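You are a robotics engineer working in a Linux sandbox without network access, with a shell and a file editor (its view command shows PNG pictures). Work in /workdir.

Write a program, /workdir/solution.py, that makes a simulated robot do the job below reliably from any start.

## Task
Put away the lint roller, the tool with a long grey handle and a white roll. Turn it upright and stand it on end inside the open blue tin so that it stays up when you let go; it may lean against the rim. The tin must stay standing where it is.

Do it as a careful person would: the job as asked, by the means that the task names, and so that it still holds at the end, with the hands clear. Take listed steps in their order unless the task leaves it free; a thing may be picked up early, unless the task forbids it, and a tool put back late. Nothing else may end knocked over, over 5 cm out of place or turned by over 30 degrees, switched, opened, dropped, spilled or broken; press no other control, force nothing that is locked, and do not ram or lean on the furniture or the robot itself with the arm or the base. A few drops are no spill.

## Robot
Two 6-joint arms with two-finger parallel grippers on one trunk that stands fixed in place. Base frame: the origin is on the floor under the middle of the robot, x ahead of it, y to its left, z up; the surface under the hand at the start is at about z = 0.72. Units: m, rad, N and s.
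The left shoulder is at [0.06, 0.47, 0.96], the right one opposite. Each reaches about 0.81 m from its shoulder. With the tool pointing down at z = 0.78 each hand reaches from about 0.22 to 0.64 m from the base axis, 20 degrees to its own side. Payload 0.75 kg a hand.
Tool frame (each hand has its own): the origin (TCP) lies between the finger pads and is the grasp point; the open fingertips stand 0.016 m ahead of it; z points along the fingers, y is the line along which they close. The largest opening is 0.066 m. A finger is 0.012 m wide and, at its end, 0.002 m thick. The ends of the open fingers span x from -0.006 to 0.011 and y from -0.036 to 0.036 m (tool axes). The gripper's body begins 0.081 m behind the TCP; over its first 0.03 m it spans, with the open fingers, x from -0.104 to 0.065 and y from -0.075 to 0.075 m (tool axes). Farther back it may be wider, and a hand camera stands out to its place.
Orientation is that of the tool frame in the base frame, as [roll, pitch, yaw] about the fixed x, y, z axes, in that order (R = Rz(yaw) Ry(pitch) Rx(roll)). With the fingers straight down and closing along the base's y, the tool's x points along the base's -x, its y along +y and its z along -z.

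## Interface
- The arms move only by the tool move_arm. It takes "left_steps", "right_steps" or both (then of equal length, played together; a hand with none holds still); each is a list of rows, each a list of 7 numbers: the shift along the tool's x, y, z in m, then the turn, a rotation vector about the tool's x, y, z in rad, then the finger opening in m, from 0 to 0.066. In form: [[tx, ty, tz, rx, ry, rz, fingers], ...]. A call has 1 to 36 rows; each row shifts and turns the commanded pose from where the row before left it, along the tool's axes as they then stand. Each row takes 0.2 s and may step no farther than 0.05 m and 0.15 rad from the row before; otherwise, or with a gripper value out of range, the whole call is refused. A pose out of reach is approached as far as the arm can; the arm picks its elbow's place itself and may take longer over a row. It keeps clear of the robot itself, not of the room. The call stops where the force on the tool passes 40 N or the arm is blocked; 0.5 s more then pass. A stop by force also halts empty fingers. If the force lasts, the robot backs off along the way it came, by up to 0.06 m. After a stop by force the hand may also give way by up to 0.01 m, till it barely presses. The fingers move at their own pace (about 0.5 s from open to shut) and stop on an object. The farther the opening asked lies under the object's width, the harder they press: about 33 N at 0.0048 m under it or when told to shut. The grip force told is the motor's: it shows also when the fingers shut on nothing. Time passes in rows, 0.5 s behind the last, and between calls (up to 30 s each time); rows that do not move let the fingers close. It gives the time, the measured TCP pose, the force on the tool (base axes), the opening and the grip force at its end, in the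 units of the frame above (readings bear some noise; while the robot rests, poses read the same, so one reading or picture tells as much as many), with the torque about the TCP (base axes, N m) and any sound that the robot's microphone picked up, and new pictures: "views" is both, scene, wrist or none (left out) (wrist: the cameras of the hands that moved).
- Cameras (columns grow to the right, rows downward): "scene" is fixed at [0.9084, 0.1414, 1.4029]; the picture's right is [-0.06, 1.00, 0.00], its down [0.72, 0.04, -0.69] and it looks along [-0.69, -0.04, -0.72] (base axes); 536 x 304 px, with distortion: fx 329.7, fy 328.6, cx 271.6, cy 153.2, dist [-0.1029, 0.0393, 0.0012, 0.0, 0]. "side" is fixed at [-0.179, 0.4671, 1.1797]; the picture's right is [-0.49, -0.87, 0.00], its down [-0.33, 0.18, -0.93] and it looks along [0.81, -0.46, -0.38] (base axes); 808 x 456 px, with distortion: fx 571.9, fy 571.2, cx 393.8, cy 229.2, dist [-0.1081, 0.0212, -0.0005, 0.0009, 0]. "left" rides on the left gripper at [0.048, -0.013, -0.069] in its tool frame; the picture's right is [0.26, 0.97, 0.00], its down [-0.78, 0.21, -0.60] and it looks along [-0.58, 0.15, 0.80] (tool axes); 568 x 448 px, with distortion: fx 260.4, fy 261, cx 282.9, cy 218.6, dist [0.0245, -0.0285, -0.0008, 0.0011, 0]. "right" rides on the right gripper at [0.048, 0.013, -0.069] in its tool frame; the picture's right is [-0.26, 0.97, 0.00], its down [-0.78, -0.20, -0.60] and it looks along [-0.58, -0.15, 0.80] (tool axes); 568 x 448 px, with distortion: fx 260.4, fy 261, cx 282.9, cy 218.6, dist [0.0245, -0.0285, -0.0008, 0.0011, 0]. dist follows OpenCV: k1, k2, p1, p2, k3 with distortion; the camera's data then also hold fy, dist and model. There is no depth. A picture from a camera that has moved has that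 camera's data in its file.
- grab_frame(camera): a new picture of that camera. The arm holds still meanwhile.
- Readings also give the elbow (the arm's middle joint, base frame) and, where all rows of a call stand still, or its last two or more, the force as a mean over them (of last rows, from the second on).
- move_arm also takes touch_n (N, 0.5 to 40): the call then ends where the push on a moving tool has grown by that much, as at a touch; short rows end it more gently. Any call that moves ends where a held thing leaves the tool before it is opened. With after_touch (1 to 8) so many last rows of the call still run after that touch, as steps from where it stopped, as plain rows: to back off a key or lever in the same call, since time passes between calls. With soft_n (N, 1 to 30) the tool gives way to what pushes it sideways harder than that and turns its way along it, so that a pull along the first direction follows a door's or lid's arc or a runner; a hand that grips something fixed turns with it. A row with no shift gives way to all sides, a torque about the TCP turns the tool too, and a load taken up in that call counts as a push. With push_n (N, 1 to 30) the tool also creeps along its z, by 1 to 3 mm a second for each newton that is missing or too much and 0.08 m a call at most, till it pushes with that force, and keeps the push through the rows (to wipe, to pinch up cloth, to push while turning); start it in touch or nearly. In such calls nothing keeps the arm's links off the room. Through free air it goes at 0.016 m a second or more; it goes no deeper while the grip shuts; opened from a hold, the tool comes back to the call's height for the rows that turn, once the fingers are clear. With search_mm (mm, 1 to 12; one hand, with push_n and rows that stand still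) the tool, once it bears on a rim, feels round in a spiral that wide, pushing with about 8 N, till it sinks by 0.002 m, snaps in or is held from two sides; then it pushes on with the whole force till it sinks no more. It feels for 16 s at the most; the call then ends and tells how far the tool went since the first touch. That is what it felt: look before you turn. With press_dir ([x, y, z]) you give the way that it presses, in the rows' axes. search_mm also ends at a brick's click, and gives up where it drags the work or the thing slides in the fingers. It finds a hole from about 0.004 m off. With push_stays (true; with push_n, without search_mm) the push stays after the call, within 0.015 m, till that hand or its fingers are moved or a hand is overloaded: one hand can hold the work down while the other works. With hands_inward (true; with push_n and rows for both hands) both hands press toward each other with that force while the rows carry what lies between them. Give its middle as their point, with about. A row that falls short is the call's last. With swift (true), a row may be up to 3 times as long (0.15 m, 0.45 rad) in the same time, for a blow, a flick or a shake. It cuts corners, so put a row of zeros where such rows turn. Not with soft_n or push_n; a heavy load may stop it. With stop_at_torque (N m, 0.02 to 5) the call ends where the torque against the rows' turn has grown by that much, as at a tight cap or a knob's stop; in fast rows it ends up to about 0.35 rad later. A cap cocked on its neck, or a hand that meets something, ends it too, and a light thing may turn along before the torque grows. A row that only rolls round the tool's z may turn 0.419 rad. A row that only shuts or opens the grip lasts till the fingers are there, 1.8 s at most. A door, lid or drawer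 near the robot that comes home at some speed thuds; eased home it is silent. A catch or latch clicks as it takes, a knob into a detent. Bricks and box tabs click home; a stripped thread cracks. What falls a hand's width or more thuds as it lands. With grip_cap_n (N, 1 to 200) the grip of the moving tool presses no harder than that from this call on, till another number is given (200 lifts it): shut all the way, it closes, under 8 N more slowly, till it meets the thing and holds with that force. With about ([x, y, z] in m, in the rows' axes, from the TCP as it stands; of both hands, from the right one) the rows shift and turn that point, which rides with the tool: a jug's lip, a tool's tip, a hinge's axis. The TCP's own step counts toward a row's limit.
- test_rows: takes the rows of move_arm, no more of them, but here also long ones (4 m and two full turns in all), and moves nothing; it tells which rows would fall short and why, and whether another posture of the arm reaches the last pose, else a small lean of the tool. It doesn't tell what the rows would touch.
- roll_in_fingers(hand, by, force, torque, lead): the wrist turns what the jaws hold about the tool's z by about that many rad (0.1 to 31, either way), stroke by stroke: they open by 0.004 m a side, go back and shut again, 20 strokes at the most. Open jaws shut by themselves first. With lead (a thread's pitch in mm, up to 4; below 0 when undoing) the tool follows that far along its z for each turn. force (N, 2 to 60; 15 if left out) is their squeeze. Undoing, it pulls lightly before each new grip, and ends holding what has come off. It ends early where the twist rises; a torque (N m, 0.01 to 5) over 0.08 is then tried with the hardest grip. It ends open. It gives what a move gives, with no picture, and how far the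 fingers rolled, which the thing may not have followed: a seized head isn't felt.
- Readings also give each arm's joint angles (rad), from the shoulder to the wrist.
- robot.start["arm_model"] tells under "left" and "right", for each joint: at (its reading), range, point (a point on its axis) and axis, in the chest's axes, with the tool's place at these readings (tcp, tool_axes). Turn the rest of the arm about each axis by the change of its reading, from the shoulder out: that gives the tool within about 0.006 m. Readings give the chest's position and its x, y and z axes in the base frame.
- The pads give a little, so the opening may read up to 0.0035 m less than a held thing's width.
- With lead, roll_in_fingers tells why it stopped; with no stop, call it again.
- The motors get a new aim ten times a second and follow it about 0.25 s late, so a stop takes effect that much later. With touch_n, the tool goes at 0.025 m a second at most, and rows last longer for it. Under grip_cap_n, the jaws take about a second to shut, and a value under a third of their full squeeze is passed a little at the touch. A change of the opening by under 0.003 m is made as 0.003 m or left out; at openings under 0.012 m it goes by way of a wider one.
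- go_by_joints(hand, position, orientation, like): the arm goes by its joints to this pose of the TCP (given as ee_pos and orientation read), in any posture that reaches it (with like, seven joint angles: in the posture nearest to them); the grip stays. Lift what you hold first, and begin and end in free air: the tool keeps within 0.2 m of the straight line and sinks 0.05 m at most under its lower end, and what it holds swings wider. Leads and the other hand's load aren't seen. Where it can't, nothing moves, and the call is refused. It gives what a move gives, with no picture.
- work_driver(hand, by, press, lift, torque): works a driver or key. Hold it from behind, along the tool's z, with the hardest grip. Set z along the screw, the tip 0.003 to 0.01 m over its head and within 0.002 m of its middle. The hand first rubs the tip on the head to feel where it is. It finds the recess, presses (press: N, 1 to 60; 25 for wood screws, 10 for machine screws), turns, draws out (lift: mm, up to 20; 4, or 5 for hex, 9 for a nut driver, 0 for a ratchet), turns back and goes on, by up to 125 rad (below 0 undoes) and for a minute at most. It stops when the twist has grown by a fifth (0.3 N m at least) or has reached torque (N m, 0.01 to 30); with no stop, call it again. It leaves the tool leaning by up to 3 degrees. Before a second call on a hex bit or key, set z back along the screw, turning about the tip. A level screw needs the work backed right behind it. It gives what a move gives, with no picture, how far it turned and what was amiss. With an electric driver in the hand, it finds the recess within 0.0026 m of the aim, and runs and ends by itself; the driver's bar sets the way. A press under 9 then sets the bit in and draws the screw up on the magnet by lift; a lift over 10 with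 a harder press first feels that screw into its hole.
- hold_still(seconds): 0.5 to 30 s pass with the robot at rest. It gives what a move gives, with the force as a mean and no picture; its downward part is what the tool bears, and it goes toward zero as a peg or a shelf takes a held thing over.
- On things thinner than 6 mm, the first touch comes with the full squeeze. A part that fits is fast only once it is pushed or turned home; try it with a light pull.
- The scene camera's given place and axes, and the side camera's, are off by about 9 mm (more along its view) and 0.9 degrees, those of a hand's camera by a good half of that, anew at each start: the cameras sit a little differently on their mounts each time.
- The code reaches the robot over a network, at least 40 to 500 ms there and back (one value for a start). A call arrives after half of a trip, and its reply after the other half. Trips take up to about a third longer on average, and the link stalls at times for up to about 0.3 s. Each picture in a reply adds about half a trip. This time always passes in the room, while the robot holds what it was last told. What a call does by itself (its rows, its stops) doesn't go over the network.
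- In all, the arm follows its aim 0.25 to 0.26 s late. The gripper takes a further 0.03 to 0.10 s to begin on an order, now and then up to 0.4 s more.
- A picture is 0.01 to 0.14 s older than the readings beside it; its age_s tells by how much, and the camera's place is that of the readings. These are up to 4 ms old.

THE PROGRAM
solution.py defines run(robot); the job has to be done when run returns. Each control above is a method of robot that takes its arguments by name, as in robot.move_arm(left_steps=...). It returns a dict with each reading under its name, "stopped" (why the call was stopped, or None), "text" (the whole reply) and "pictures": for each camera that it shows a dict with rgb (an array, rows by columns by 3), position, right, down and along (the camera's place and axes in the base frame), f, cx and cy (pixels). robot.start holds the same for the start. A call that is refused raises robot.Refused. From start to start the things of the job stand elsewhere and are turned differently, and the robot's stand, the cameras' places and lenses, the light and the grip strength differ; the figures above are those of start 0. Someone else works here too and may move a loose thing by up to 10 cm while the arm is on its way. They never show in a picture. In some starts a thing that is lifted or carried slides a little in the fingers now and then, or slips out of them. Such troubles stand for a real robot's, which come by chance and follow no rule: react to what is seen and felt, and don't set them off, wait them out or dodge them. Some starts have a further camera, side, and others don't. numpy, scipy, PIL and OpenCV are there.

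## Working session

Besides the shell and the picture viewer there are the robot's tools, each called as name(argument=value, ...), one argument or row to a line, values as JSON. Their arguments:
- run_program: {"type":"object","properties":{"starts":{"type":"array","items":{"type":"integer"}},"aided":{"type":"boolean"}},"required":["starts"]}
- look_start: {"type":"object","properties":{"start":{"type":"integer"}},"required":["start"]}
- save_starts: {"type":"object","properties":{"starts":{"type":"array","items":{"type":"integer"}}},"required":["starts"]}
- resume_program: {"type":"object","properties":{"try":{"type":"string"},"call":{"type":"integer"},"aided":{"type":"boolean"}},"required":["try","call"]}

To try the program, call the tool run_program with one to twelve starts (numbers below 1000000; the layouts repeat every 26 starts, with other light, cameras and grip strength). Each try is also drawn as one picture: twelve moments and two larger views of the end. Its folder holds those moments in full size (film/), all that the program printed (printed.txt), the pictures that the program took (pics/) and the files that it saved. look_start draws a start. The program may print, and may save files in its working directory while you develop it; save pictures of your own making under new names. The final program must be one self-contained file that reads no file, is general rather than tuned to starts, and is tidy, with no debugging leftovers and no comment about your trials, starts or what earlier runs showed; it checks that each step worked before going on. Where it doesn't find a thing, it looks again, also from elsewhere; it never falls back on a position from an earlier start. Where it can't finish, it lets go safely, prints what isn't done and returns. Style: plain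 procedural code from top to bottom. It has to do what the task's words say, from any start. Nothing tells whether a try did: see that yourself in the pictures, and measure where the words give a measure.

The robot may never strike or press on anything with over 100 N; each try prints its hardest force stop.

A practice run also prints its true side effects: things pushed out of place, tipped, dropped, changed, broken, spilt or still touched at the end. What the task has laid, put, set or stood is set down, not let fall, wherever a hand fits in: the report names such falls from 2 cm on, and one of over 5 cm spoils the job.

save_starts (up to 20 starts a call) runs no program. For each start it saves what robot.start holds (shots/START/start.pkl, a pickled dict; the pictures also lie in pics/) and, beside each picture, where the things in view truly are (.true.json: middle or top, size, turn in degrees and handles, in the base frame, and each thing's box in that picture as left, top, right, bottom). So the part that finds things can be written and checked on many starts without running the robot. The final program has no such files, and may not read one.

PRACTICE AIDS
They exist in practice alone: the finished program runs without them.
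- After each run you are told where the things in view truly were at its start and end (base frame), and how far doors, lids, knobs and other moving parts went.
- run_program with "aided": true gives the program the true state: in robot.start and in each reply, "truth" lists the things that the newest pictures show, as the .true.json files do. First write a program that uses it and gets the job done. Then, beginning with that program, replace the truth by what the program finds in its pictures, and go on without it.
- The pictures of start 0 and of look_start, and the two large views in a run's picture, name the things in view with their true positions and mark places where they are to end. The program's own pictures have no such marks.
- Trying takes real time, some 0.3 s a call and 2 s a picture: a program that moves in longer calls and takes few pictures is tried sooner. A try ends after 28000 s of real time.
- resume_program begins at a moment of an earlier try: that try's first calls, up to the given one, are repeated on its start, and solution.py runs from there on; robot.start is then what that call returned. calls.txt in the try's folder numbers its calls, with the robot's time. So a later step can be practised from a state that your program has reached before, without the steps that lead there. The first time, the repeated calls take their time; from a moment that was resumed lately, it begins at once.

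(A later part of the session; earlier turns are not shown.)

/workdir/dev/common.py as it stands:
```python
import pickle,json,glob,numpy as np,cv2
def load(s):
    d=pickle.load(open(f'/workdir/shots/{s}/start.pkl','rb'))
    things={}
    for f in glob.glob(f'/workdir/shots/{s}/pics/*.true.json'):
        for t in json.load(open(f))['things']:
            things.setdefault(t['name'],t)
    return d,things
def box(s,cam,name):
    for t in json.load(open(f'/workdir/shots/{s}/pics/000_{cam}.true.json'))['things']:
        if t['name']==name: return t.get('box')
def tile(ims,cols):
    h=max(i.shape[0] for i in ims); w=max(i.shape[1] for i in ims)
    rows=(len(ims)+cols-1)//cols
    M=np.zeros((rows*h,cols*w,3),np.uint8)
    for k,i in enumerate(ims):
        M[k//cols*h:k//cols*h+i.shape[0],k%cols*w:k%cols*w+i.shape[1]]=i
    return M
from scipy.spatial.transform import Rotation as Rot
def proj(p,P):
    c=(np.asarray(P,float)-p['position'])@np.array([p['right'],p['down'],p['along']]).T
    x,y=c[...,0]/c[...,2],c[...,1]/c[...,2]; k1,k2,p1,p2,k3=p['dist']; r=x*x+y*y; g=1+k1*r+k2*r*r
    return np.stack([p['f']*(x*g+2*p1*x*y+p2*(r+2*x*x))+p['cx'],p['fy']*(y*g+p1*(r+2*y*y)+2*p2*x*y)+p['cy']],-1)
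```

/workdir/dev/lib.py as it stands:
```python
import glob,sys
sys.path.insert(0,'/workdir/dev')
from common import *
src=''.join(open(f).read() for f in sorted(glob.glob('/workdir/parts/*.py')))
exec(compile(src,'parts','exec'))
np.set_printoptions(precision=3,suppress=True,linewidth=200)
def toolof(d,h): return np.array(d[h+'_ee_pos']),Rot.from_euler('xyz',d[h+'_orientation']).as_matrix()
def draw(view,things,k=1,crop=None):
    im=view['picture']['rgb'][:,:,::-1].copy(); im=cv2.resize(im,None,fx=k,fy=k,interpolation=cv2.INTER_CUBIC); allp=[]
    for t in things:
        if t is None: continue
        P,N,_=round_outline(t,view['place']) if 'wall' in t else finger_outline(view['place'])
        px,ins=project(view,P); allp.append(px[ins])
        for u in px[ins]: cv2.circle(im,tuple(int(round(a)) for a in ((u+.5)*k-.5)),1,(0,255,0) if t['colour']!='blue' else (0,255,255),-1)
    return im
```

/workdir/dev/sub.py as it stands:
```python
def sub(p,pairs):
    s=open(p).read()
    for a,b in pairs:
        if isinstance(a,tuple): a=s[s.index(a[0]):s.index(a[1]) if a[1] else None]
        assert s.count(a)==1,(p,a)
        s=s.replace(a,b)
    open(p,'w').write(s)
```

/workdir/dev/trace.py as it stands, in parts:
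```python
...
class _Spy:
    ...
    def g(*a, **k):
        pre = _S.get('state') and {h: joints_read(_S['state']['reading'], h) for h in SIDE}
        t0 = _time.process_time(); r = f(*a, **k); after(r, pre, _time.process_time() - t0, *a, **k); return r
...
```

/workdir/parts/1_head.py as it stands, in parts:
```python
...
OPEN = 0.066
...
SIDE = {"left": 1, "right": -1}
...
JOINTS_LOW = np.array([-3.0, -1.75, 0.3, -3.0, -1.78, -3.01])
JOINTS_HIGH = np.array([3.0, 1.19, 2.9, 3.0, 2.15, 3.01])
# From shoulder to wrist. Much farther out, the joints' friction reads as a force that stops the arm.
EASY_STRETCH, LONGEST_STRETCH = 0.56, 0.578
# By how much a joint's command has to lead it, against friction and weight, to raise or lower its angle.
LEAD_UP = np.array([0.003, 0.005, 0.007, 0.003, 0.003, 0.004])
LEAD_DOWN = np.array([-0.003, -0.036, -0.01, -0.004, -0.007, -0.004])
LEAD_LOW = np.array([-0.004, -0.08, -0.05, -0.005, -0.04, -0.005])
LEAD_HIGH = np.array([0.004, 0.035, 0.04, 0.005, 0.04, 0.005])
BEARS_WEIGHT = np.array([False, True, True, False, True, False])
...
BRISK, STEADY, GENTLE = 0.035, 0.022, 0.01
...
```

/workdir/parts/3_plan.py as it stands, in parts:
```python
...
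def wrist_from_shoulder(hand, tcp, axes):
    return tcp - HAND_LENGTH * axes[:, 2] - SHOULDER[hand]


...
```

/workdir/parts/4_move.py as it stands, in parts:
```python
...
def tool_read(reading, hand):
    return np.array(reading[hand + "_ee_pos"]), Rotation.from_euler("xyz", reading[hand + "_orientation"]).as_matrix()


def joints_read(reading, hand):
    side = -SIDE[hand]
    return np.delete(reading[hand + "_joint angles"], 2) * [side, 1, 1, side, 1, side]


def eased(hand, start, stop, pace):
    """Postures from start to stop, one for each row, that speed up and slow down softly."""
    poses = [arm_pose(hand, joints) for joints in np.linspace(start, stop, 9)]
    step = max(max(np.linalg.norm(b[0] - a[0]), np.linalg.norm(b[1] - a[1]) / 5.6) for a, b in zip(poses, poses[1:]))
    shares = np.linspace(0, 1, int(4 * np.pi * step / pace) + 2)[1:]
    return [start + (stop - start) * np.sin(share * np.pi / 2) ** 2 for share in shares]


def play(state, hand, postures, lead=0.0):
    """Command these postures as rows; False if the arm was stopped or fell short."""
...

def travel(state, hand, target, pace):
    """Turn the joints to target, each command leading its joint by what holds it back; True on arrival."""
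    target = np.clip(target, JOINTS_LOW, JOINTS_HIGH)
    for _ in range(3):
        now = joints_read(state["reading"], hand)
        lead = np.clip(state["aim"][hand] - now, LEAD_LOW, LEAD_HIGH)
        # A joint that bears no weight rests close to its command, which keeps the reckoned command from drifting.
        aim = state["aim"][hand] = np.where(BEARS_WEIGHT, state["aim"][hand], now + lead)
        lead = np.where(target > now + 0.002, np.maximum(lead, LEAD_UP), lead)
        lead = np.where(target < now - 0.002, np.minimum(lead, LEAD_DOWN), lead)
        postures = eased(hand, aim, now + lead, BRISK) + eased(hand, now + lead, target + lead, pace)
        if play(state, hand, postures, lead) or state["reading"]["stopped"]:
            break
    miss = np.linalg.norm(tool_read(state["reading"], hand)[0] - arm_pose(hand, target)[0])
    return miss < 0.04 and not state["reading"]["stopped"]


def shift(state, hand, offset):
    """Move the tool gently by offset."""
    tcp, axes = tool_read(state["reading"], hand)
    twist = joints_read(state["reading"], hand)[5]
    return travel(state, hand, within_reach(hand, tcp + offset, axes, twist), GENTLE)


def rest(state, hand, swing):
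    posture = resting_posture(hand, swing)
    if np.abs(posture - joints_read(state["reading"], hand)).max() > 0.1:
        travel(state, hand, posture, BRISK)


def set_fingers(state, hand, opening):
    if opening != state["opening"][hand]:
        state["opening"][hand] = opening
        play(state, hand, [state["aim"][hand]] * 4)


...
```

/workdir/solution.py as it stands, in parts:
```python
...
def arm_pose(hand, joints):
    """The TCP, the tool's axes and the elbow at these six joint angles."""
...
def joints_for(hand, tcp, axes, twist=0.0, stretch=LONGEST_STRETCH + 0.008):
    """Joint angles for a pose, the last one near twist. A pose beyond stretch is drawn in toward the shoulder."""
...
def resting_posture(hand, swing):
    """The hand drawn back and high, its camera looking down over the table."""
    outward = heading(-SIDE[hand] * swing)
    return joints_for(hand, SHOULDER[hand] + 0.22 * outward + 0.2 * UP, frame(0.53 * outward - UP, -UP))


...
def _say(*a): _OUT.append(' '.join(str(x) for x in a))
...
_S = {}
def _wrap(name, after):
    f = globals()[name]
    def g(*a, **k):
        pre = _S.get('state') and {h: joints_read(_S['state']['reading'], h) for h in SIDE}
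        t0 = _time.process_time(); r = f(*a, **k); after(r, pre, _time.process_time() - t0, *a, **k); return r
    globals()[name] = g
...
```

View /workdir/runs/011_start31/film.png

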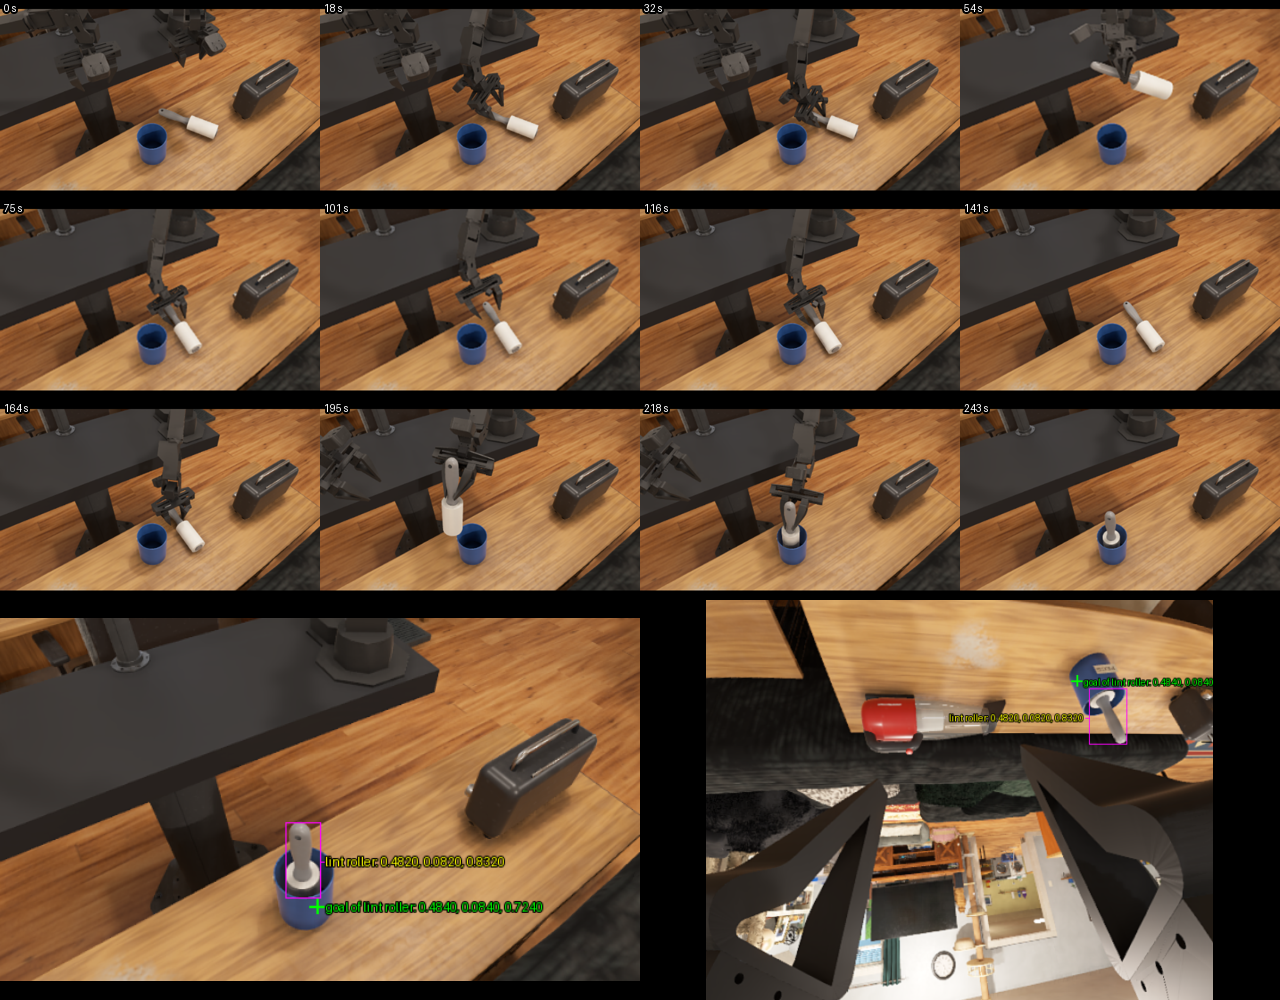

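```bash
cd /workdir/dev && python - <<'E'
from lib import *
import pickle
for s in range(40):
    st=pickle.load(open(f'/workdir/shots/{s}/start.pkl','rb'))
    print(s,[ (np.round(tool_read(st,h)[0],2).tolist(), round(float(np.linalg.norm(wrist_from_shoulder(h,*tool_read(st,h)))),3)) for h in SIDE], 'side' in st['pictures'])
L=pickle.load(open('/workdir/runs/011_start31/log.pkl','rb'))
print(L[2][2]['text']); print(L[38][2]['text'])
E
```

```text
0 [([0.45, 0.32, 0.95], 0.46), ([0.4, -0.11, 0.95], 0.536)] True
1 [([0.4, 0.3, 1.03], 0.469), ([0.33, -0.11, 0.99], 0.51)] True
2 [([0.37, 0.29, 0.98], 0.42), ([0.35, -0.07, 0.97], 0.538)] True
3 [([0.38, 0.18, 0.96], 0.477), ([0.4, -0.13, 0.97], 0.527)] True
4 [([0.34, 0.24, 1.05], 0.463), ([0.35, -0.03, 1.01], 0.585)] True
5 [([0.46, 0.39, 1.04], 0.491), ([0.29, 0.01, 1.04], 0.603)] True
6 [([0.37, 0.27, 0.98], 0.432), ([0.34, -0.1, 0.99], 0.521)] True
7 [([0.36, 0.21, 1.05], 0.491), ([0.35, -0.06, 0.97], 0.54)] True
8 [([0.41, 0.26, 0.98], 0.465), ([0.28, -0.07, 1.04], 0.535)] True
9 [([0.38, 0.23, 1.01], 0.472), ([0.35, -0.05, 0.98], 0.557)] True
10 [([0.28, 0.07, 1.05], 0.539), ([0.32, -0.15, 1.04], 0.503)] True
11 [([0.33, 0.13, 1.03], 0.511), ([0.33, -0.12, 1.02], 0.521)] True
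12 [([0.34, 0.24, 1.05], 0.465), ([0.34, -0.09, 0.98], 0.521)] True
13 [([0.46, 0.3, 0.97], 0.49), ([0.34, -0.11, 1.05], 0.538)] True
14 [([0.47, 0.34, 0.95], 0.468), ([0.29, -0.05, 0.92], 0.509)] True
15 [([0.33, 0.12, 0.98], 0.503), ([0.41, -0.21, 0.99], 0.495)] True
16 [([0.36, 0.21, 1.0], 0.464), ([0.4, -0.11, 0.94], 0.533)] True
17 [([0.38, 0.38, 1.02], 0.423), ([0.35, -0.01, 1.0], 0.596)] True
18 [([0.39, 0.27, 1.03], 0.473), ([0.34, -0.08, 1.01], 0.543)] True
19 [([0.37, 0.2, 0.97], 0.456), ([0.39, -0.14, 0.98], 0.519)] True
20 [([0.38, 0.27, 0.98], 0.441), ([0.34, -0.1, 1.02], 0.538)] True
21 [([0.33, 0.13, 1.05], 0.527), ([0.42, -0.2, 0.95], 0.493)] True
22 [([0.32, 0.15, 1.01], 0.49), ([0.4, -0.13, 0.96], 0.521)] True
23 [([0.33, 0.13, 1.01], 0.506), ([0.33, -0.12, 1.02], 0.513)] True
24 [([0.38, 0.18, 0.94], 0.47), ([0.33, -0.14, 1.04], 0.511)] True
25 [([0.34, 0.24, 1.04], 0.459), ([0.34, -0.1, 1.03], 0.537)] True
26 [([0.38, 0.32, 1.03], 0.451), ([0.29, -0.03, 1.04], 0.571)] True
27 [([0.36, 0.22, 1.02], 0.469), ([0.28, -0.05, 0.92], 0.503)] True
28 [([0.37, 0.31, 0.96], 0.406), ([0.35, -0.06, 0.99], 0.552)] True
29 [([0.33, 0.13, 1.02], 0.512), ([0.33, -0.12, 1.01], 0.513)] True
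30 [([0.4, 0.42, 0.95], 0.396), ([0.35, -0.07, 0.99], 0.549)] True
31 [([0.37, 0.29, 0.95], 0.406), ([0.35, -0.01, 0.99], 0.592)] True
32 [([0.4, 0.32, 0.96], 0.423), ([0.28, -0.05, 0.92], 0.504)] True
33 [([0.46, 0.27, 0.94], 0.482), ([0.28, -0.06, 0.92], 0.493)] True
34 [([0.48, 0.37, 1.0], 0.494), ([0.34, -0.11, 1.0], 0.513)] True
35 [([0.34, 0.24, 1.03], 0.45), ([0.28, -0.05, 1.01], 0.54)] True
36 [([0.34, 0.11, 1.04], 0.534), ([0.38, -0.16, 0.98], 0.502)] True
37 [([0.38, 0.17, 0.98], 0.497), ([0.4, -0.13, 0.95], 0.522)] True
38 [([0.4, 0.2, 0.95], 0.476), ([0.35, -0.07, 0.98], 0.541)] True
39 [([0.38, 0.18, 1.01], 0.501), ([0.34, -0.12, 1.02], 0.522)] True
clock: 4.6
left_ee_pos: [0.2468, 0.3678, 1.1652]
left_orientation: [3.14, 0.511, 2.643]
left_wrist_force: [0.0, 0.0, -1.4]
left_torque: [-0.06, -0.2, 0.0]
left_finger_gap: 0.066
left_grip_force: 0.0
left_joint angles: [0.504, -0.747, 0.0, 1.911, -0.005, 1.468, 0.005]
left_elbow: [-0.0801, 0.5478, 1.2199]
right_ee_pos: [0.3545, -0.0134, 0.9893]
right_orientation: [-3.133, -0.007, -3.138]
right_wrist_force: [8.6, 10.9, 6.0]
right_torque: [-0.37, 0.12, 0.0]
right_finger_gap: 0.066
right_grip_force: 0.1
right_joint angles: [0.997, 0.761, 0.0, 0.634, 0.002, 1.759, 0.993]
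right_elbow: [0.196, -0.26, 1.136]
right joints allow a turn about the tool's z of: [1.92, -4.014]
chest position: [-0.0001, 0.0002, 0.96]
chest axes: [[1.0, 0.0, 0.0], [0.0, 1.0, 0.0], [0.0, 0.0, 1.0]]
stops so far: 1, the hardest at 40 N
stopped in row 3 (right hand): the force on the tool passed its limit at 40 N (the readings are from after the stop); the commanded pose is now the measured one
clock: 48.0
left_ee_pos: [0.4433, 0.1518, 0.9649]
left_orientation: [2.74, 0.021, 1.274]
left_wrist_force: [14.6, -8.5, -30.0]
left_torque: [0.6, -0.9, -0.57]
left_finger_gap: 0.0208
left_grip_force: 26.3
left_joint angles: [0.756, 0.271, 0.0, 1.587, -0.199, 0.923, -1.018]
left_elbow: [0.16, 0.3761, 1.2331]
right_ee_pos: [0.3592, -0.0161, 1.0066]
right_orientation: [3.119, 0.014, 3.124]
right_wrist_force: [-5.1, -14.0, 7.1]
right_torque: [1.52, -0.23, -0.15]
right_finger_gap: 0.066
right_grip_force: 0.1
right_joint angles: [0.988, 0.735, 0.0, 0.623, 0.0, 1.758, 1.005]
right_elbow: [0.1949, -0.265, 1.1432]
left joints allow a turn about the tool's z of: [2.094, -4.014]
chest position: [-0.0001, 0.0002, 0.96]
chest axes: [[1.0, 0.0, 0.0], [0.0, 1.0, 0.0], [0.0, 0.0, 1.0]]
stops so far: 1, the hardest at 40 N
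```

```bash
cd /workdir && python - <<'E'
import sys; sys.path.insert(0,'dev')
from sub import sub
sub('parts/4_move.py',[(('def travel(','def shift('),'''def turn_joints(state, hand, target, pace):
    """Turn the joints to target, each command leading its joint by what holds it back; True on arrival."""
    for _ in range(3):
        now = joints_read(state["reading"], hand)
        lead = np.clip(state["aim"][hand] - now, LEAD_LOW, LEAD_HIGH)
        # A joint that bears no weight rests close to its command, which keeps the reckoned command from drifting.
        aim = state["aim"][hand] = np.where(BEARS_WEIGHT, state["aim"][hand], now + lead)
        lead = np.where(target > now + 0.002, np.maximum(lead, LEAD_UP), lead)
        lead = np.where(target < now - 0.002, np.minimum(lead, LEAD_DOWN), lead)
        postures = eased(hand, aim, now + lead, BRISK) + eased(hand, now + lead, target + lead, pace)
        if play(state, hand, postures, lead) or state["reading"]["stopped"]:
            break
    miss = np.linalg.norm(tool_read(state["reading"], hand)[0] - arm_pose(hand, target)[0])
    return miss < 0.04 and not state["reading"]["stopped"]


def travel(state, hand, target, pace):
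    """Go to a posture; True on arrival.

    A stretched arm is drawn in by the shoulder first and then by the elbow: pulling against each
    other, their friction would read as a force that stops the arm.
    """
    target, now = np.clip(target, JOINTS_LOW, JOINTS_HIGH), joints_read(state["reading"], hand)
    bend = min(target[2], SLACK_ELBOW) - now[2]
    if now[2] < STRAIGHT_ELBOW and bend > 0.03 and target[1] < now[1]:
        for step in ([0, max(target[1] - now[1], -0.5 * bend), -0.003, 0, 0, 0], [0, 0.003, bend, 0, -0.5 * bend, 0]):
            turn_joints(state, hand, joints_read(state["reading"], hand) + step, pace)
    return turn_joints(state, hand, target, pace)


''')])
sub('parts/1_head.py',[('''EASY_STRETCH, LONGEST_STRETCH = 0.56, 0.578
''','''EASY_STRETCH, LONGEST_STRETCH = 0.56, 0.578
STRAIGHT_ELBOW, SLACK_ELBOW = 0.9, 1.05
''')])
E
cd dev; python - <<'E'
from lib import *
for e in (0.4,0.5,0.63,0.8,0.85,0.9,0.95,1.0,1.05,1.1,1.2): print(e,np.linalg.norm(wrist_from_shoulder('left',*arm_pose('left',np.array([0,0.5,e,0,1,0]))[:2])).round(4))
E
cd ..; ./mk.sh; cat >> solution.py <<'E'

def _job(robot):
    start = robot.start
    state = dict(robot=robot, reading=start, mount={}, stops=0, opening={hand: OPEN for hand in SIDE},
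                 aim={hand: joints_read(start, hand) for hand in SIDE}, fixed=[])
    _S['state']=state
    h='right'
    j0=joints_read(start,h)
    travel(state,'left',resting_posture('left',0.5),BRISK)
    _say('--- corner'); travel(state,h,resting_posture(h,0.5),BRISK)
    j1=joints_for(h,np.array([0.29,0.01,1.04]),tool_read(start,h)[1],j0[5],0.603)
    _say('--- out', j1); travel(state,h,j1,BRISK)
    _say('--- corner'); travel(state,h,resting_posture(h,0.5),BRISK)
    _say('--- corner again'); travel(state,h,resting_posture(h,0.5),BRISK)
    _say('--- out', j1); travel(state,h,j0,BRISK)
    p,a,_=arm_pose(h,resting_posture(h,0.5))
    try:
        r=robot.go_by_joints(hand=h,position=p.tolist(),orientation=Rotation.from_matrix(a).as_euler('xyz').tolist())
        _say('gbj',r['stopped'],r[h+'_ee_pos'],r[h+'_joint angles'])
    except robot.Refused as e: _say('refused',e)
    print('\n'.join(l[:230] for l in _OUT))
_wrap('turn_joints',_a_travel)
_run=_job
E
```

```text
0.4 0.6027
0.5 0.5988
0.63 0.5916
0.8 0.5784
0.85 0.5737
0.9 0.5687
0.95 0.5633
1.0 0.5575
1.05 0.5514
1.1 0.545
1.2 0.5311
```

run_program(
  starts=[31,5],
  aided=true,
)

```text
start 31: the program ran to its end; ended at 40 s after 11 calls; force stops 0; side effects: none; picture: runs/012_start31/film.png
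truly, at the start (base frame, m): lint roller middle [0.449, 0.244, 0.746], turned 34.0 degrees; radio tuning knob middle [0.46, 0.459, 0.776], turned to 0.0 degrees (shut 0.0, open 270.0); pegs tin middle [0.484, 0.084, 0.775], turned -76.0 degrees; radio volume knob middle [0.457, 0.506, 0.776], turned to 0.0 degrees (shut 0.0, open 270.0); radio middle [0.504, 0.561, 0.816], turned -86.0 degrees
truly, at the end (base frame, m): lint roller middle [0.449, 0.244, 0.746], turned 34.0 degrees; tin pegs top [0.484, 0.084, 0.724], turned -76.0 degrees
truly, parts that move: radio tuning knob turns from 0 (shut) to 270 (open) degrees: 0 at the start, 0 to 0 on the way, 0 at the end; radio volume knob turns from 0 (shut) to 270 (open) degrees: 0 at the start, 0 to 0 on the way, 0 at the end
#3 8.0 travel r to [ 0.335 -0.042  0.98 ] dp [-1.  1.  3.] way [ 0.     0.003  0.42   0.    -0.21   0.   ] lead [ 0. 13.  7.  0. -6.  0.] F 12 st 0.554 gap 0.066 j5 0.002
#4 13.5 travel r to [ 0.253 -0.365  1.16 ] dp [-6. -7.  7.] way [-0.5   -1.267  0.877 -0.002 -0.093 -0.997] lead [ 40.   8.  -1. -32.  -2.  33.] F 13 st 0.395 gap 0.066 j5 0.028
#4 13.5 travel r to [ 0.253 -0.365  1.16 ] dp [-6. -7.  7.] way [-0.5   -1.483  1.277 -0.002 -0.297 -0.997] lead [ 40.   8.  -1. -32.  -2.  33.] F 13 st 0.395 gap 0.066 j5 0.028
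--- out [1.123 0.796 0.39  0.003 1.971 1.122]
#5 19.4 travel r to [0.289 0.009 1.04 ] dp [-0.  0.  3.] way [ 0.666  1.557 -1.525 -0.025  0.512  1.159] lead [-2. 13. -6. 12.  2.  1.] F 16 st 0.603 gap 0.066 j5 -0.014
#5 19.4 travel r to [0.289 0.009 1.04 ] dp [-0.  0.  3.] way [ 0.666  1.557 -1.525 -0.025  0.512  1.159] lead [-2. 13. -6. 12.  2.  1.] F 16 st 0.603 gap 0.066 j5 -0.014
--- corner
#6 22.3 travel r to [ 0.265 -0.042  1.213] dp [-4. -4.  9.] way [ 0.    -0.332 -0.003  0.     0.     0.   ] lead [ -9.   2. -44.  10.  21.   1.] F 32 st 0.602 gap 0.066 j5 -0.019
#7 25.3 travel r to [ 0.266 -0.036  1.028] dp [-0.  1. -1.] way [ 0.     0.003  0.664  0.    -0.332  0.   ] lead [-4.  6.  2.  3.  1. -2.] F 13 st 0.547 gap 0.066 j5 -0.017
#8 30.4 travel r to [ 0.253 -0.365  1.16 ] dp [-7. -4.  6.] way [-0.636 -1.141  0.821  0.017 -0.149 -1.129] lead [ 25.   4.  -4. -25.  -2.  19.] F 13 st 0.395 gap 0.066 j5 0.028
#8 30.4 travel r to [ 0.253 -0.365  1.16 ] dp [-7. -4.  6.] way [-0.629 -1.509  1.521  0.014 -0.508 -1.126] lead [ 25.   4.  -4. -25.  -2.  19.] F 13 st 0.395 gap 0.066 j5 0.028
--- corner again
#9 31.5 travel r to [ 0.253 -0.365  1.16 ] dp [-5. -3.  2.] way [ 0.029  0.04  -0.011 -0.028  0.005  0.023] lead [  3.  32. -21.  -2.  10.   7.] F 11 st 0.395 gap 0.066 j5 -0.003
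#9 31.5 travel r to [ 0.253 -0.365  1.16 ] dp [-5. -3.  2.] way [ 0.029  0.04  -0.011 -0.028  0.005  0.023] lead [  3.  32. -21.  -2.  10.   7.] F 11 st 0.395 gap 0.066 j5 -0.003
--- out [1.123 0.796 0.39  0.003 1.971 1.122]
#10 37.5 travel r to [ 0.353 -0.013  0.987] dp [  1.  -1. -11.] way [ 0.499  1.51  -1.288  0.005  0.304  0.999] lead [  3.  16. -32.   8.  13.   5.] F 36 st 0.591 gap 0.066 j5 -0.003
#10 37.5 travel r to [ 0.353 -0.013  0.987] dp [  1.  -1. -11.] way [ 0.499  1.51  -1.288  0.005  0.304  0.999] lead [  3.  16. -32.   8.  13.   5.] F 36 st 0.591 gap 0.066 j5 -0.003
gbj None [0.2545, -0.3621, 1.157] [0.506, -0.696, 0.0, 1.901, 0.0, 1.473, 0.007]

start 5: the program ran to its end; ended at 43 s after 11 calls; force stops 0; side effects: none; picture: runs/012_start5/film.png
truly, at the start (base frame, m): lint roller middle [0.449, 0.244, 0.746], turned 34.0 degrees; tin pegs top [0.484, 0.084, 0.724], turned -76.0 degrees; radio tuning knob middle [0.46, 0.459, 0.776], turned to 0.0 degrees (shut 0.0, open 270.0); radio volume knob middle [0.457, 0.506, 0.776], turned to 0.0 degrees (shut 0.0, open 270.0); radio middle [0.504, 0.561, 0.816], turned -86.0 degrees; pegs tin middle [0.484, 0.084, 0.775], turned -76.0 degrees
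truly, at the end (base frame, m): lint roller middle [0.449, 0.244, 0.746], turned 34.0 degrees; tin pegs top [0.484, 0.084, 0.724], turned -76.0 degrees
truly, parts that move: radio tuning knob turns from 0 (shut) to 270 (open) degrees: 0 at the start, 0 to 0 on the way, 0 at the end; radio volume knob turns from 0 (shut) to 270 (open) degrees: 0 at the start, 0 to 0 on the way, 0 at the end
.4 travel r to [ 0.269 -0.034  1.022] dp [-1.  0.  2.] way [ 0.     0.003  0.656  0.    -0.328  0.   ] lead [ 0. 10.  3.  0. -5.  0.] F 13 st 0.548 gap 0.066 j5 0.002
#4 14.8 travel r to [ 0.253 -0.365  1.16 ] dp [-6. -7.  6.] way [-0.626 -1.153  0.828 -0.002 -0.147 -1.122] lead [ 41.   3.   1. -35.  -6.  33.] F 15 st 0.396 gap 0.066 j5 0.031
#4 14.8 travel r to [ 0.253 -0.365  1.16 ] dp [-6. -7.  6.] way [-0.626 -1.52   1.513 -0.002 -0.496 -1.122] lead [ 41.   3.   1. -35.  -6.  33.] F 15 st 0.396 gap 0.066 j5 0.031
--- out [1.124 0.796 0.39  0.    1.971 1.122]
#5 21.2 travel r to [0.289 0.009 1.04 ] dp [-0. -0.  2.] way [ 0.668  1.552 -1.523 -0.031  0.508  1.159] lead [ -1.  14. -23.   7.  11.   1.] F 30 st 0.602 gap 0.066 j5 -0.012
#5 21.2 travel r to [0.289 0.009 1.04 ] dp [-0. -0.  2.] way [ 0.668  1.552 -1.523 -0.031  0.508  1.159] lead [ -1.  14. -23.   7.  11.   1.] F 30 st 0.602 gap 0.066 j5 -0.012
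--- corner
#6 24.2 travel r to [ 0.266 -0.039  1.207] dp [-4. -5. 10.] way [ 0.    -0.324 -0.003  0.     0.     0.   ] lead [ -8. -10. -31.  10.  12.  -2.] F 6 st 0.602 gap 0.066 j5 -0.017
#7 27.4 travel r to [ 0.266 -0.034  1.028] dp [ 0. -0. -3.] way [ 0.     0.003  0.647  0.    -0.323  0.   ] lead [-2.  4. -4.  4.  2.  0.] F 14 st 0.550 gap 0.066 j5 -0.016
#8 32.7 travel r to [ 0.253 -0.365  1.16 ] dp [-7. -4.  6.] way [-0.634 -1.159  0.841  0.016 -0.166 -1.127] lead [ 17.   4.  -4. -15.  -2.  13.] F 15 st 0.395 gap 0.066 j5 0.019
#8 32.7 travel r to [ 0.253 -0.365  1.16 ] dp [-7. -4.  6.] way [-0.629 -1.504  1.504  0.012 -0.499 -1.126] lead [ 17.   4.  -4. -15.  -2.  13.] F 15 st 0.395 gap 0.066 j5 0.019
--- corner again
#9 34.1 travel r to [ 0.253 -0.365  1.16 ] dp [-5. -3.  2.] way [ 0.02   0.04  -0.011 -0.019  0.005  0.017] lead [ 10.  28. -19. -10.   1.  14.] F 14 st 0.395 gap 0.066 j5 0.005
#9 34.1 travel r to [ 0.253 -0.365  1.16 ] dp [-5. -3.  2.] way [ 0.02   0.04  -0.011 -0.019  0.005  0.017] lead [ 10.  28. -19. -10.   1.  14.] F 14 st 0.395 gap 0.066 j5 0.005
--- out [1.124 0.796 0.39  0.    1.971 1.122]
#10 40.2 travel r to [0.289 0.012 1.035] dp [  1.   0. -10.] way [ 0.632  1.543 -1.522 -0.003  0.494  1.131] lead [  1.  28. -54.  11.  22.   3.] F 32 st 0.602 gap 0.066 j5 -0.014
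#10 40.2 travel r to [0.289 0.012 1.035] dp [  1.   0. -10.] way [ 0.632  1.543 -1.522 -0.003  0.494  1.131] lead [  1.  28. -54.  11.  22.   3.] F 32 st 0.602 gap 0.066 j5 -0.014
gbj None [0.2554, -0.3631, 1.157] [0.497, -0.7, 0.0, 1.904, 0.003, 1.468, -0.003]
```

```bash
cd /workdir && python - <<'E'
import sys; sys.path.insert(0,'dev')
from sub import sub
sub('parts/4_move.py',[(('def travel(','def shift('),'''def travel(state, hand, target, pace):
    """Go to a posture; True on arrival.

    A stretched arm is drawn in by the shoulder first and then by the elbow: pulling against each
    other, their friction would read as a force that stops the arm.
    """
    now, postures = joints_read(state["reading"], hand), [target]
    if now[2] < min(STRAIGHT_ELBOW, target[2]) and target[1] < now[1] + 0.002:
        if target[2] > SLACK_ELBOW:
            postures.insert(0, now + (target - now) * (SLACK_ELBOW - now[2]) / (target[2] - now[2]))
        bend = postures[0][2] - now[2] + 0.003
        postures.insert(0, postures[0] + [0, -0.01, -bend, 0, bend + 0.01, 0])
    return all(turn_joints(state, hand, np.clip(posture, JOINTS_LOW, JOINTS_HIGH), pace) for posture in postures)


'''),(('def rest(','def set_fingers('),'''def rest(state, hand, swing):
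    """Bring the hand to its resting place; True once it is there."""
    posture = resting_posture(hand, swing)
    return (np.abs(posture - joints_read(state["reading"], hand)).max() < 0.1
            or any(travel(state, hand, posture, BRISK) for _ in range(4)))


''')])
E
python dev/brief.py runs/0{09,10,11}_* | grep "==\|held" | awk '{$1=$1};1' | python -c "
import sys,re
for l in sys.stdin:
    if l.startswith('=='): name=l.split('/')[-1].strip(); continue
    m=re.search(r'e-f \[(.*?)\] seen \[(.*?)\] relerr \[(.*?)\]',l)
    if not m: 
        if 'STOP' not in l: print(name,l.strip())
        continue
    e,s,r=[[float(x) for x in g.split()] for g in m.groups()]
    top=sum(sorted(s)[-2:])
    if (top<150 and e[2]>110) or top<100 or max(abs(r[0]),abs(r[1]))>5: print(name,top,l.strip())
"
```

```text
010_start14 113.0 #39 held slant 20 st 0.141 gap 0.0237 e-f [ 84 357 108] seen [34 79] relerr [15. 5. 7.] tilt 1
010_start15 96.0 #50 held slant 25 st 0.138 gap 0.0217 e-f [-2 -4 5] seen [60 36] relerr [ 0. 1. -1.] tilt 90
010_start18 71.0 #27 held slant 35 st 0.131 gap 0.0233 e-f [ 62 338 68] seen [54 17] relerr [7. 7. 3.] tilt 9
010_start18 119.0 #33 held slant 39 st 0.132 gap 0.0228 e-f [ -1 -13 163] seen [84 35] relerr [ 3. 2. -3.] tilt 93
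010_start18 139.0 #37 held slant 39 st 0.132 gap 0.0226 e-f [ 1 3 134] seen [88 51] relerr [ 1. 1. -2.] tilt 89
010_start18 #45 held NONE [75. 7.] TRUE c [0.399, -0.046, 0.862] yaw 40.0 tilt 90
010_start18 #49 held NONE [75. 7.] TRUE c [0.399, -0.046, 0.836] yaw 46.0 tilt 90
010_start19 76.0 #53 held slant 53 st 0.137 gap 0.0226 e-f [7 4 2] seen [55 21] relerr [ 0. -0. -5.] tilt 93
010_start21 96.0 #50 held slant 26 st 0.131 gap 0.0197 e-f [ 0 -6 4] seen [58 38] relerr [-1. -1. -3.] tilt 95
010_start7 88.0 #27 held slant 21 st 0.131 gap 0.0216 e-f [ 57 323 52] seen [33 55] relerr [ 11. -20. 14.] tilt 24
010_start7 133.0 #33 held slant 22 st 0.132 gap 0.0216 e-f [ 29 20 165] seen [77 56] relerr [-4. -4. -5.] tilt 95
010_start9 111.0 #27 held slant 15 st 0.171 gap 0.0223 e-f [-130 443 76] seen [82 29] relerr [-7. 10. -6.] tilt 0
011_start14 175.0 #32 held slant 25 st 0.135 gap 0.0229 e-f [ 21 338 92] seen [66 96 79] relerr [6. 1. 3.] tilt 1
011_start29 182.0 #32 held slant 25 st 0.131 gap 0.0224 e-f [283 112 85] seen [ 35 114 68] relerr [ 7. -1. 4.] tilt 1
011_start30 156.0 #32 held slant 17 st 0.139 gap 0.0223 e-f [110 374 85] seen [32 91 65] relerr [ 2. 10. 1.] tilt 0
011_start30 176.0 #49 held slant 16 st 0.130 gap 0.0223 e-f [-8 -8 86] seen [ 75 100 76] relerr [-7. -6. 0.] tilt 91
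011_start31 74.0 #127 held slant 31 st 0.149 gap 0.0203 e-f [-10 -55 166] seen [34 27 40] relerr [ 7. 20. -11.] tilt 99
011_start31 96.0 #132 held slant 29 st 0.144 gap 0.0203 e-f [ 3 2 138] seen [37 24 59] relerr [ 5. 15. -10.] tilt 84
011_start36 204.0 #97 held slant 15 st 0.150 gap 0.0201 e-f [ 1 350 71] seen [ 99 87 105] relerr [-1. 6. 0.] tilt 34
```

```bash
cd /workdir && cat dev/t_replay.py; cat dev/brief.py
```

```text
# usage: t_replay.py [noside] runs...
from lib import *
from replay import *
import re,lib,os
def nums(s): return np.array([float(x) for x in re.findall(r'-?\d+\.?\d*(?:e-?\d+)?',s)])
_b=best_roller
def br(f):
    global B; B=_b(f); return B
lib.best_roller=br
noside='noside' in sys.argv; verbose='v' in sys.argv
for name in [a.rstrip('/').split('/')[-1] for a in sys.argv[1:] if 'start' in a]:
    L=load_run(name); st=None; grip=None; worst={}
    for l in open('../runs/%s/trace.txt'%name):
        w=l.replace('np.float64','').split()
        if w[0]=='plan':
            if 'shape' not in l: continue
            hand='left' if 'left' in l else 'right'
            if "'grip'" in l: G=nums(l[l.index("'grip'"):]); grip=(G[:3],G[3:6])
            else:
                sh=nums(l[l.index('shape'):]); grip=planned_grip(sh[0],sh[1]/57.3,sh[2],np.radians(sh[3]),.025)
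        if len(w)<3 or w[2] not in('survey','lying','held'): continue
        i=int(w[0][1:]); j=i
        while L[j][0]!='hold_still': j-=1
        m=st['mount'] if st else None
        st=state_at(globals(),L,j)
        if m: st['mount']=m
        if noside: st['fixed']=['scene']
        T=truth_at(L,i); tc=np.array(T['lint roller']['centre']); tt=np.array(T['pegs tin']['centre'])-[0,0,.055]
        try:
            if w[2]=='survey': v,tin,rol=survey(st); ok=tin and rol
            elif w[2]=='lying':
                ax=-heading(np.radians(T['lint roller']['yaw'])); ok=see_lying(st,hand,roller_model(tc-0.1085*ax,ax,LYING_DOUBT))[0]; v,tin,rol=B
                if 'None' in w[4]: continue
            else:
                ok,g=see_held(st,hand,grip); grip=g or grip; v,tin,rol=B
        except (AssertionError,KeyError) as e: ok=None; rol=tin=None
        if not ok: print(name,w[0],w[2],'FAIL',tin and tin['seen'],rol and rol['seen']); continue
        if not tin: continue
        e=1000*(rol['place']+.1085*rol['axes'][:,2]-tin['place']-tc+tt)
        key=w[2]+('U' if rol['axes'][2,2]>.8 else ''); worst[key]=max(worst.get(key,0),round(float(np.abs(e).max())))
        if verbose or np.abs(e).max()>(7 if key[-1]=='U' else 14) or key=='surveyU' and not stands_in(rol,tin): print(name,w[0],key,np.round(e),tin['seen'],rol['seen'],np.round(v[0]['moved']*[1e3,1e3,1e3,57,57,57],1))
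    print(name,worst)
import sys,re,numpy as np
def nums(s): return np.array([float(x) for x in re.findall(r'-?\d+\.?\d*(?:e-?\d+)?',s)])
for name in sys.argv[1:]:
    print('==',name); out=[]; Fm=(0,0); gap=None
    for l in open('/workdir/runs/%s/trace.txt'%name.split('/')[-1]):
        l=l.strip().replace('np.float64','').replace('array',''); w=l.split()
        if not w: continue
        tr=re.search(r'TRUE c (\[.*?\]) yaw (\S+) tilt (\S+)',l)
        if ' travel ' in l:
            m=re.search(r'F (\S+) st (\S+) gap (\S+)',l); Fm=max(Fm,(float(m[1]),float(m[2])))
            if float(m[3])<0.06: gap=m[3]
            dp=nums(re.search(r'dp (\[.*?\])',l)[1])
            if np.abs(dp).max()>14: print('  ',w[0],'travel',w[3],'dp',dp,'st',m[2])
        elif ' survey ' in l:
            c=re.search(r' c (\[.*?\]) ax (\[.*?\]) seen (\[.*?\])',l)
            print('  ',w[0],'survey',c and (nums(c[3]).astype(int),'err',np.round(1000*(nums(c[1])-nums(tr[1]))) if tr else ''),tr and tr[0],l[l.index('mounts'):] if len(l[l.index('mounts'):])<20 else '')
        elif ' lying ' in l:
            c=re.search(r'seen (\[.*?\]) err (\[.*?\])',l); print('  ',w[0],'lying',*( (nums(c[1]).astype(int),nums(c[2])) if c else ('None',)))
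        elif ' held ' in l and 'STOP' not in l:
            g=re.search(r'grip (.*?) end-foot (.*?) (c |None)',l); s=re.search(r'seen (\[.*?\])',l)
            if g[1]=='None': print('  ',w[0],'held NONE',s and nums(s[1]),tr and tr[0]); continue
            G=nums(g[1]); c=re.search(r' c (\[.*?\]) ax',l); t=re.search(r'tin \(\((\[.*?\])',l); tt=re.search(r'tilt \S+ tin (\[.*?\])',l)
            e=np.round(1000*(nums(c[1])-nums(t[1])-(nums(tr[1])-nums(tt[1])+[0,0,.055]))) if tr and tt else ''
            print('  ',w[0],'held slant %.0f st %.3f gap %s'%(np.degrees(-np.arcsin(G[5])),-G[:3]@G[3:],gap),'e-f',nums(g[2]).astype(int),'seen',nums(s[1]).astype(int),'relerr',e,tr and 'tilt '+tr[3])
        elif ' fingers ' in l:
            if w[4]=='0': print('  ',w[0],'shut',w[5],w[6])
        else: print('  ',re.sub(r'\s+',' ',l)[:200])
    print('   max F',Fm)
```

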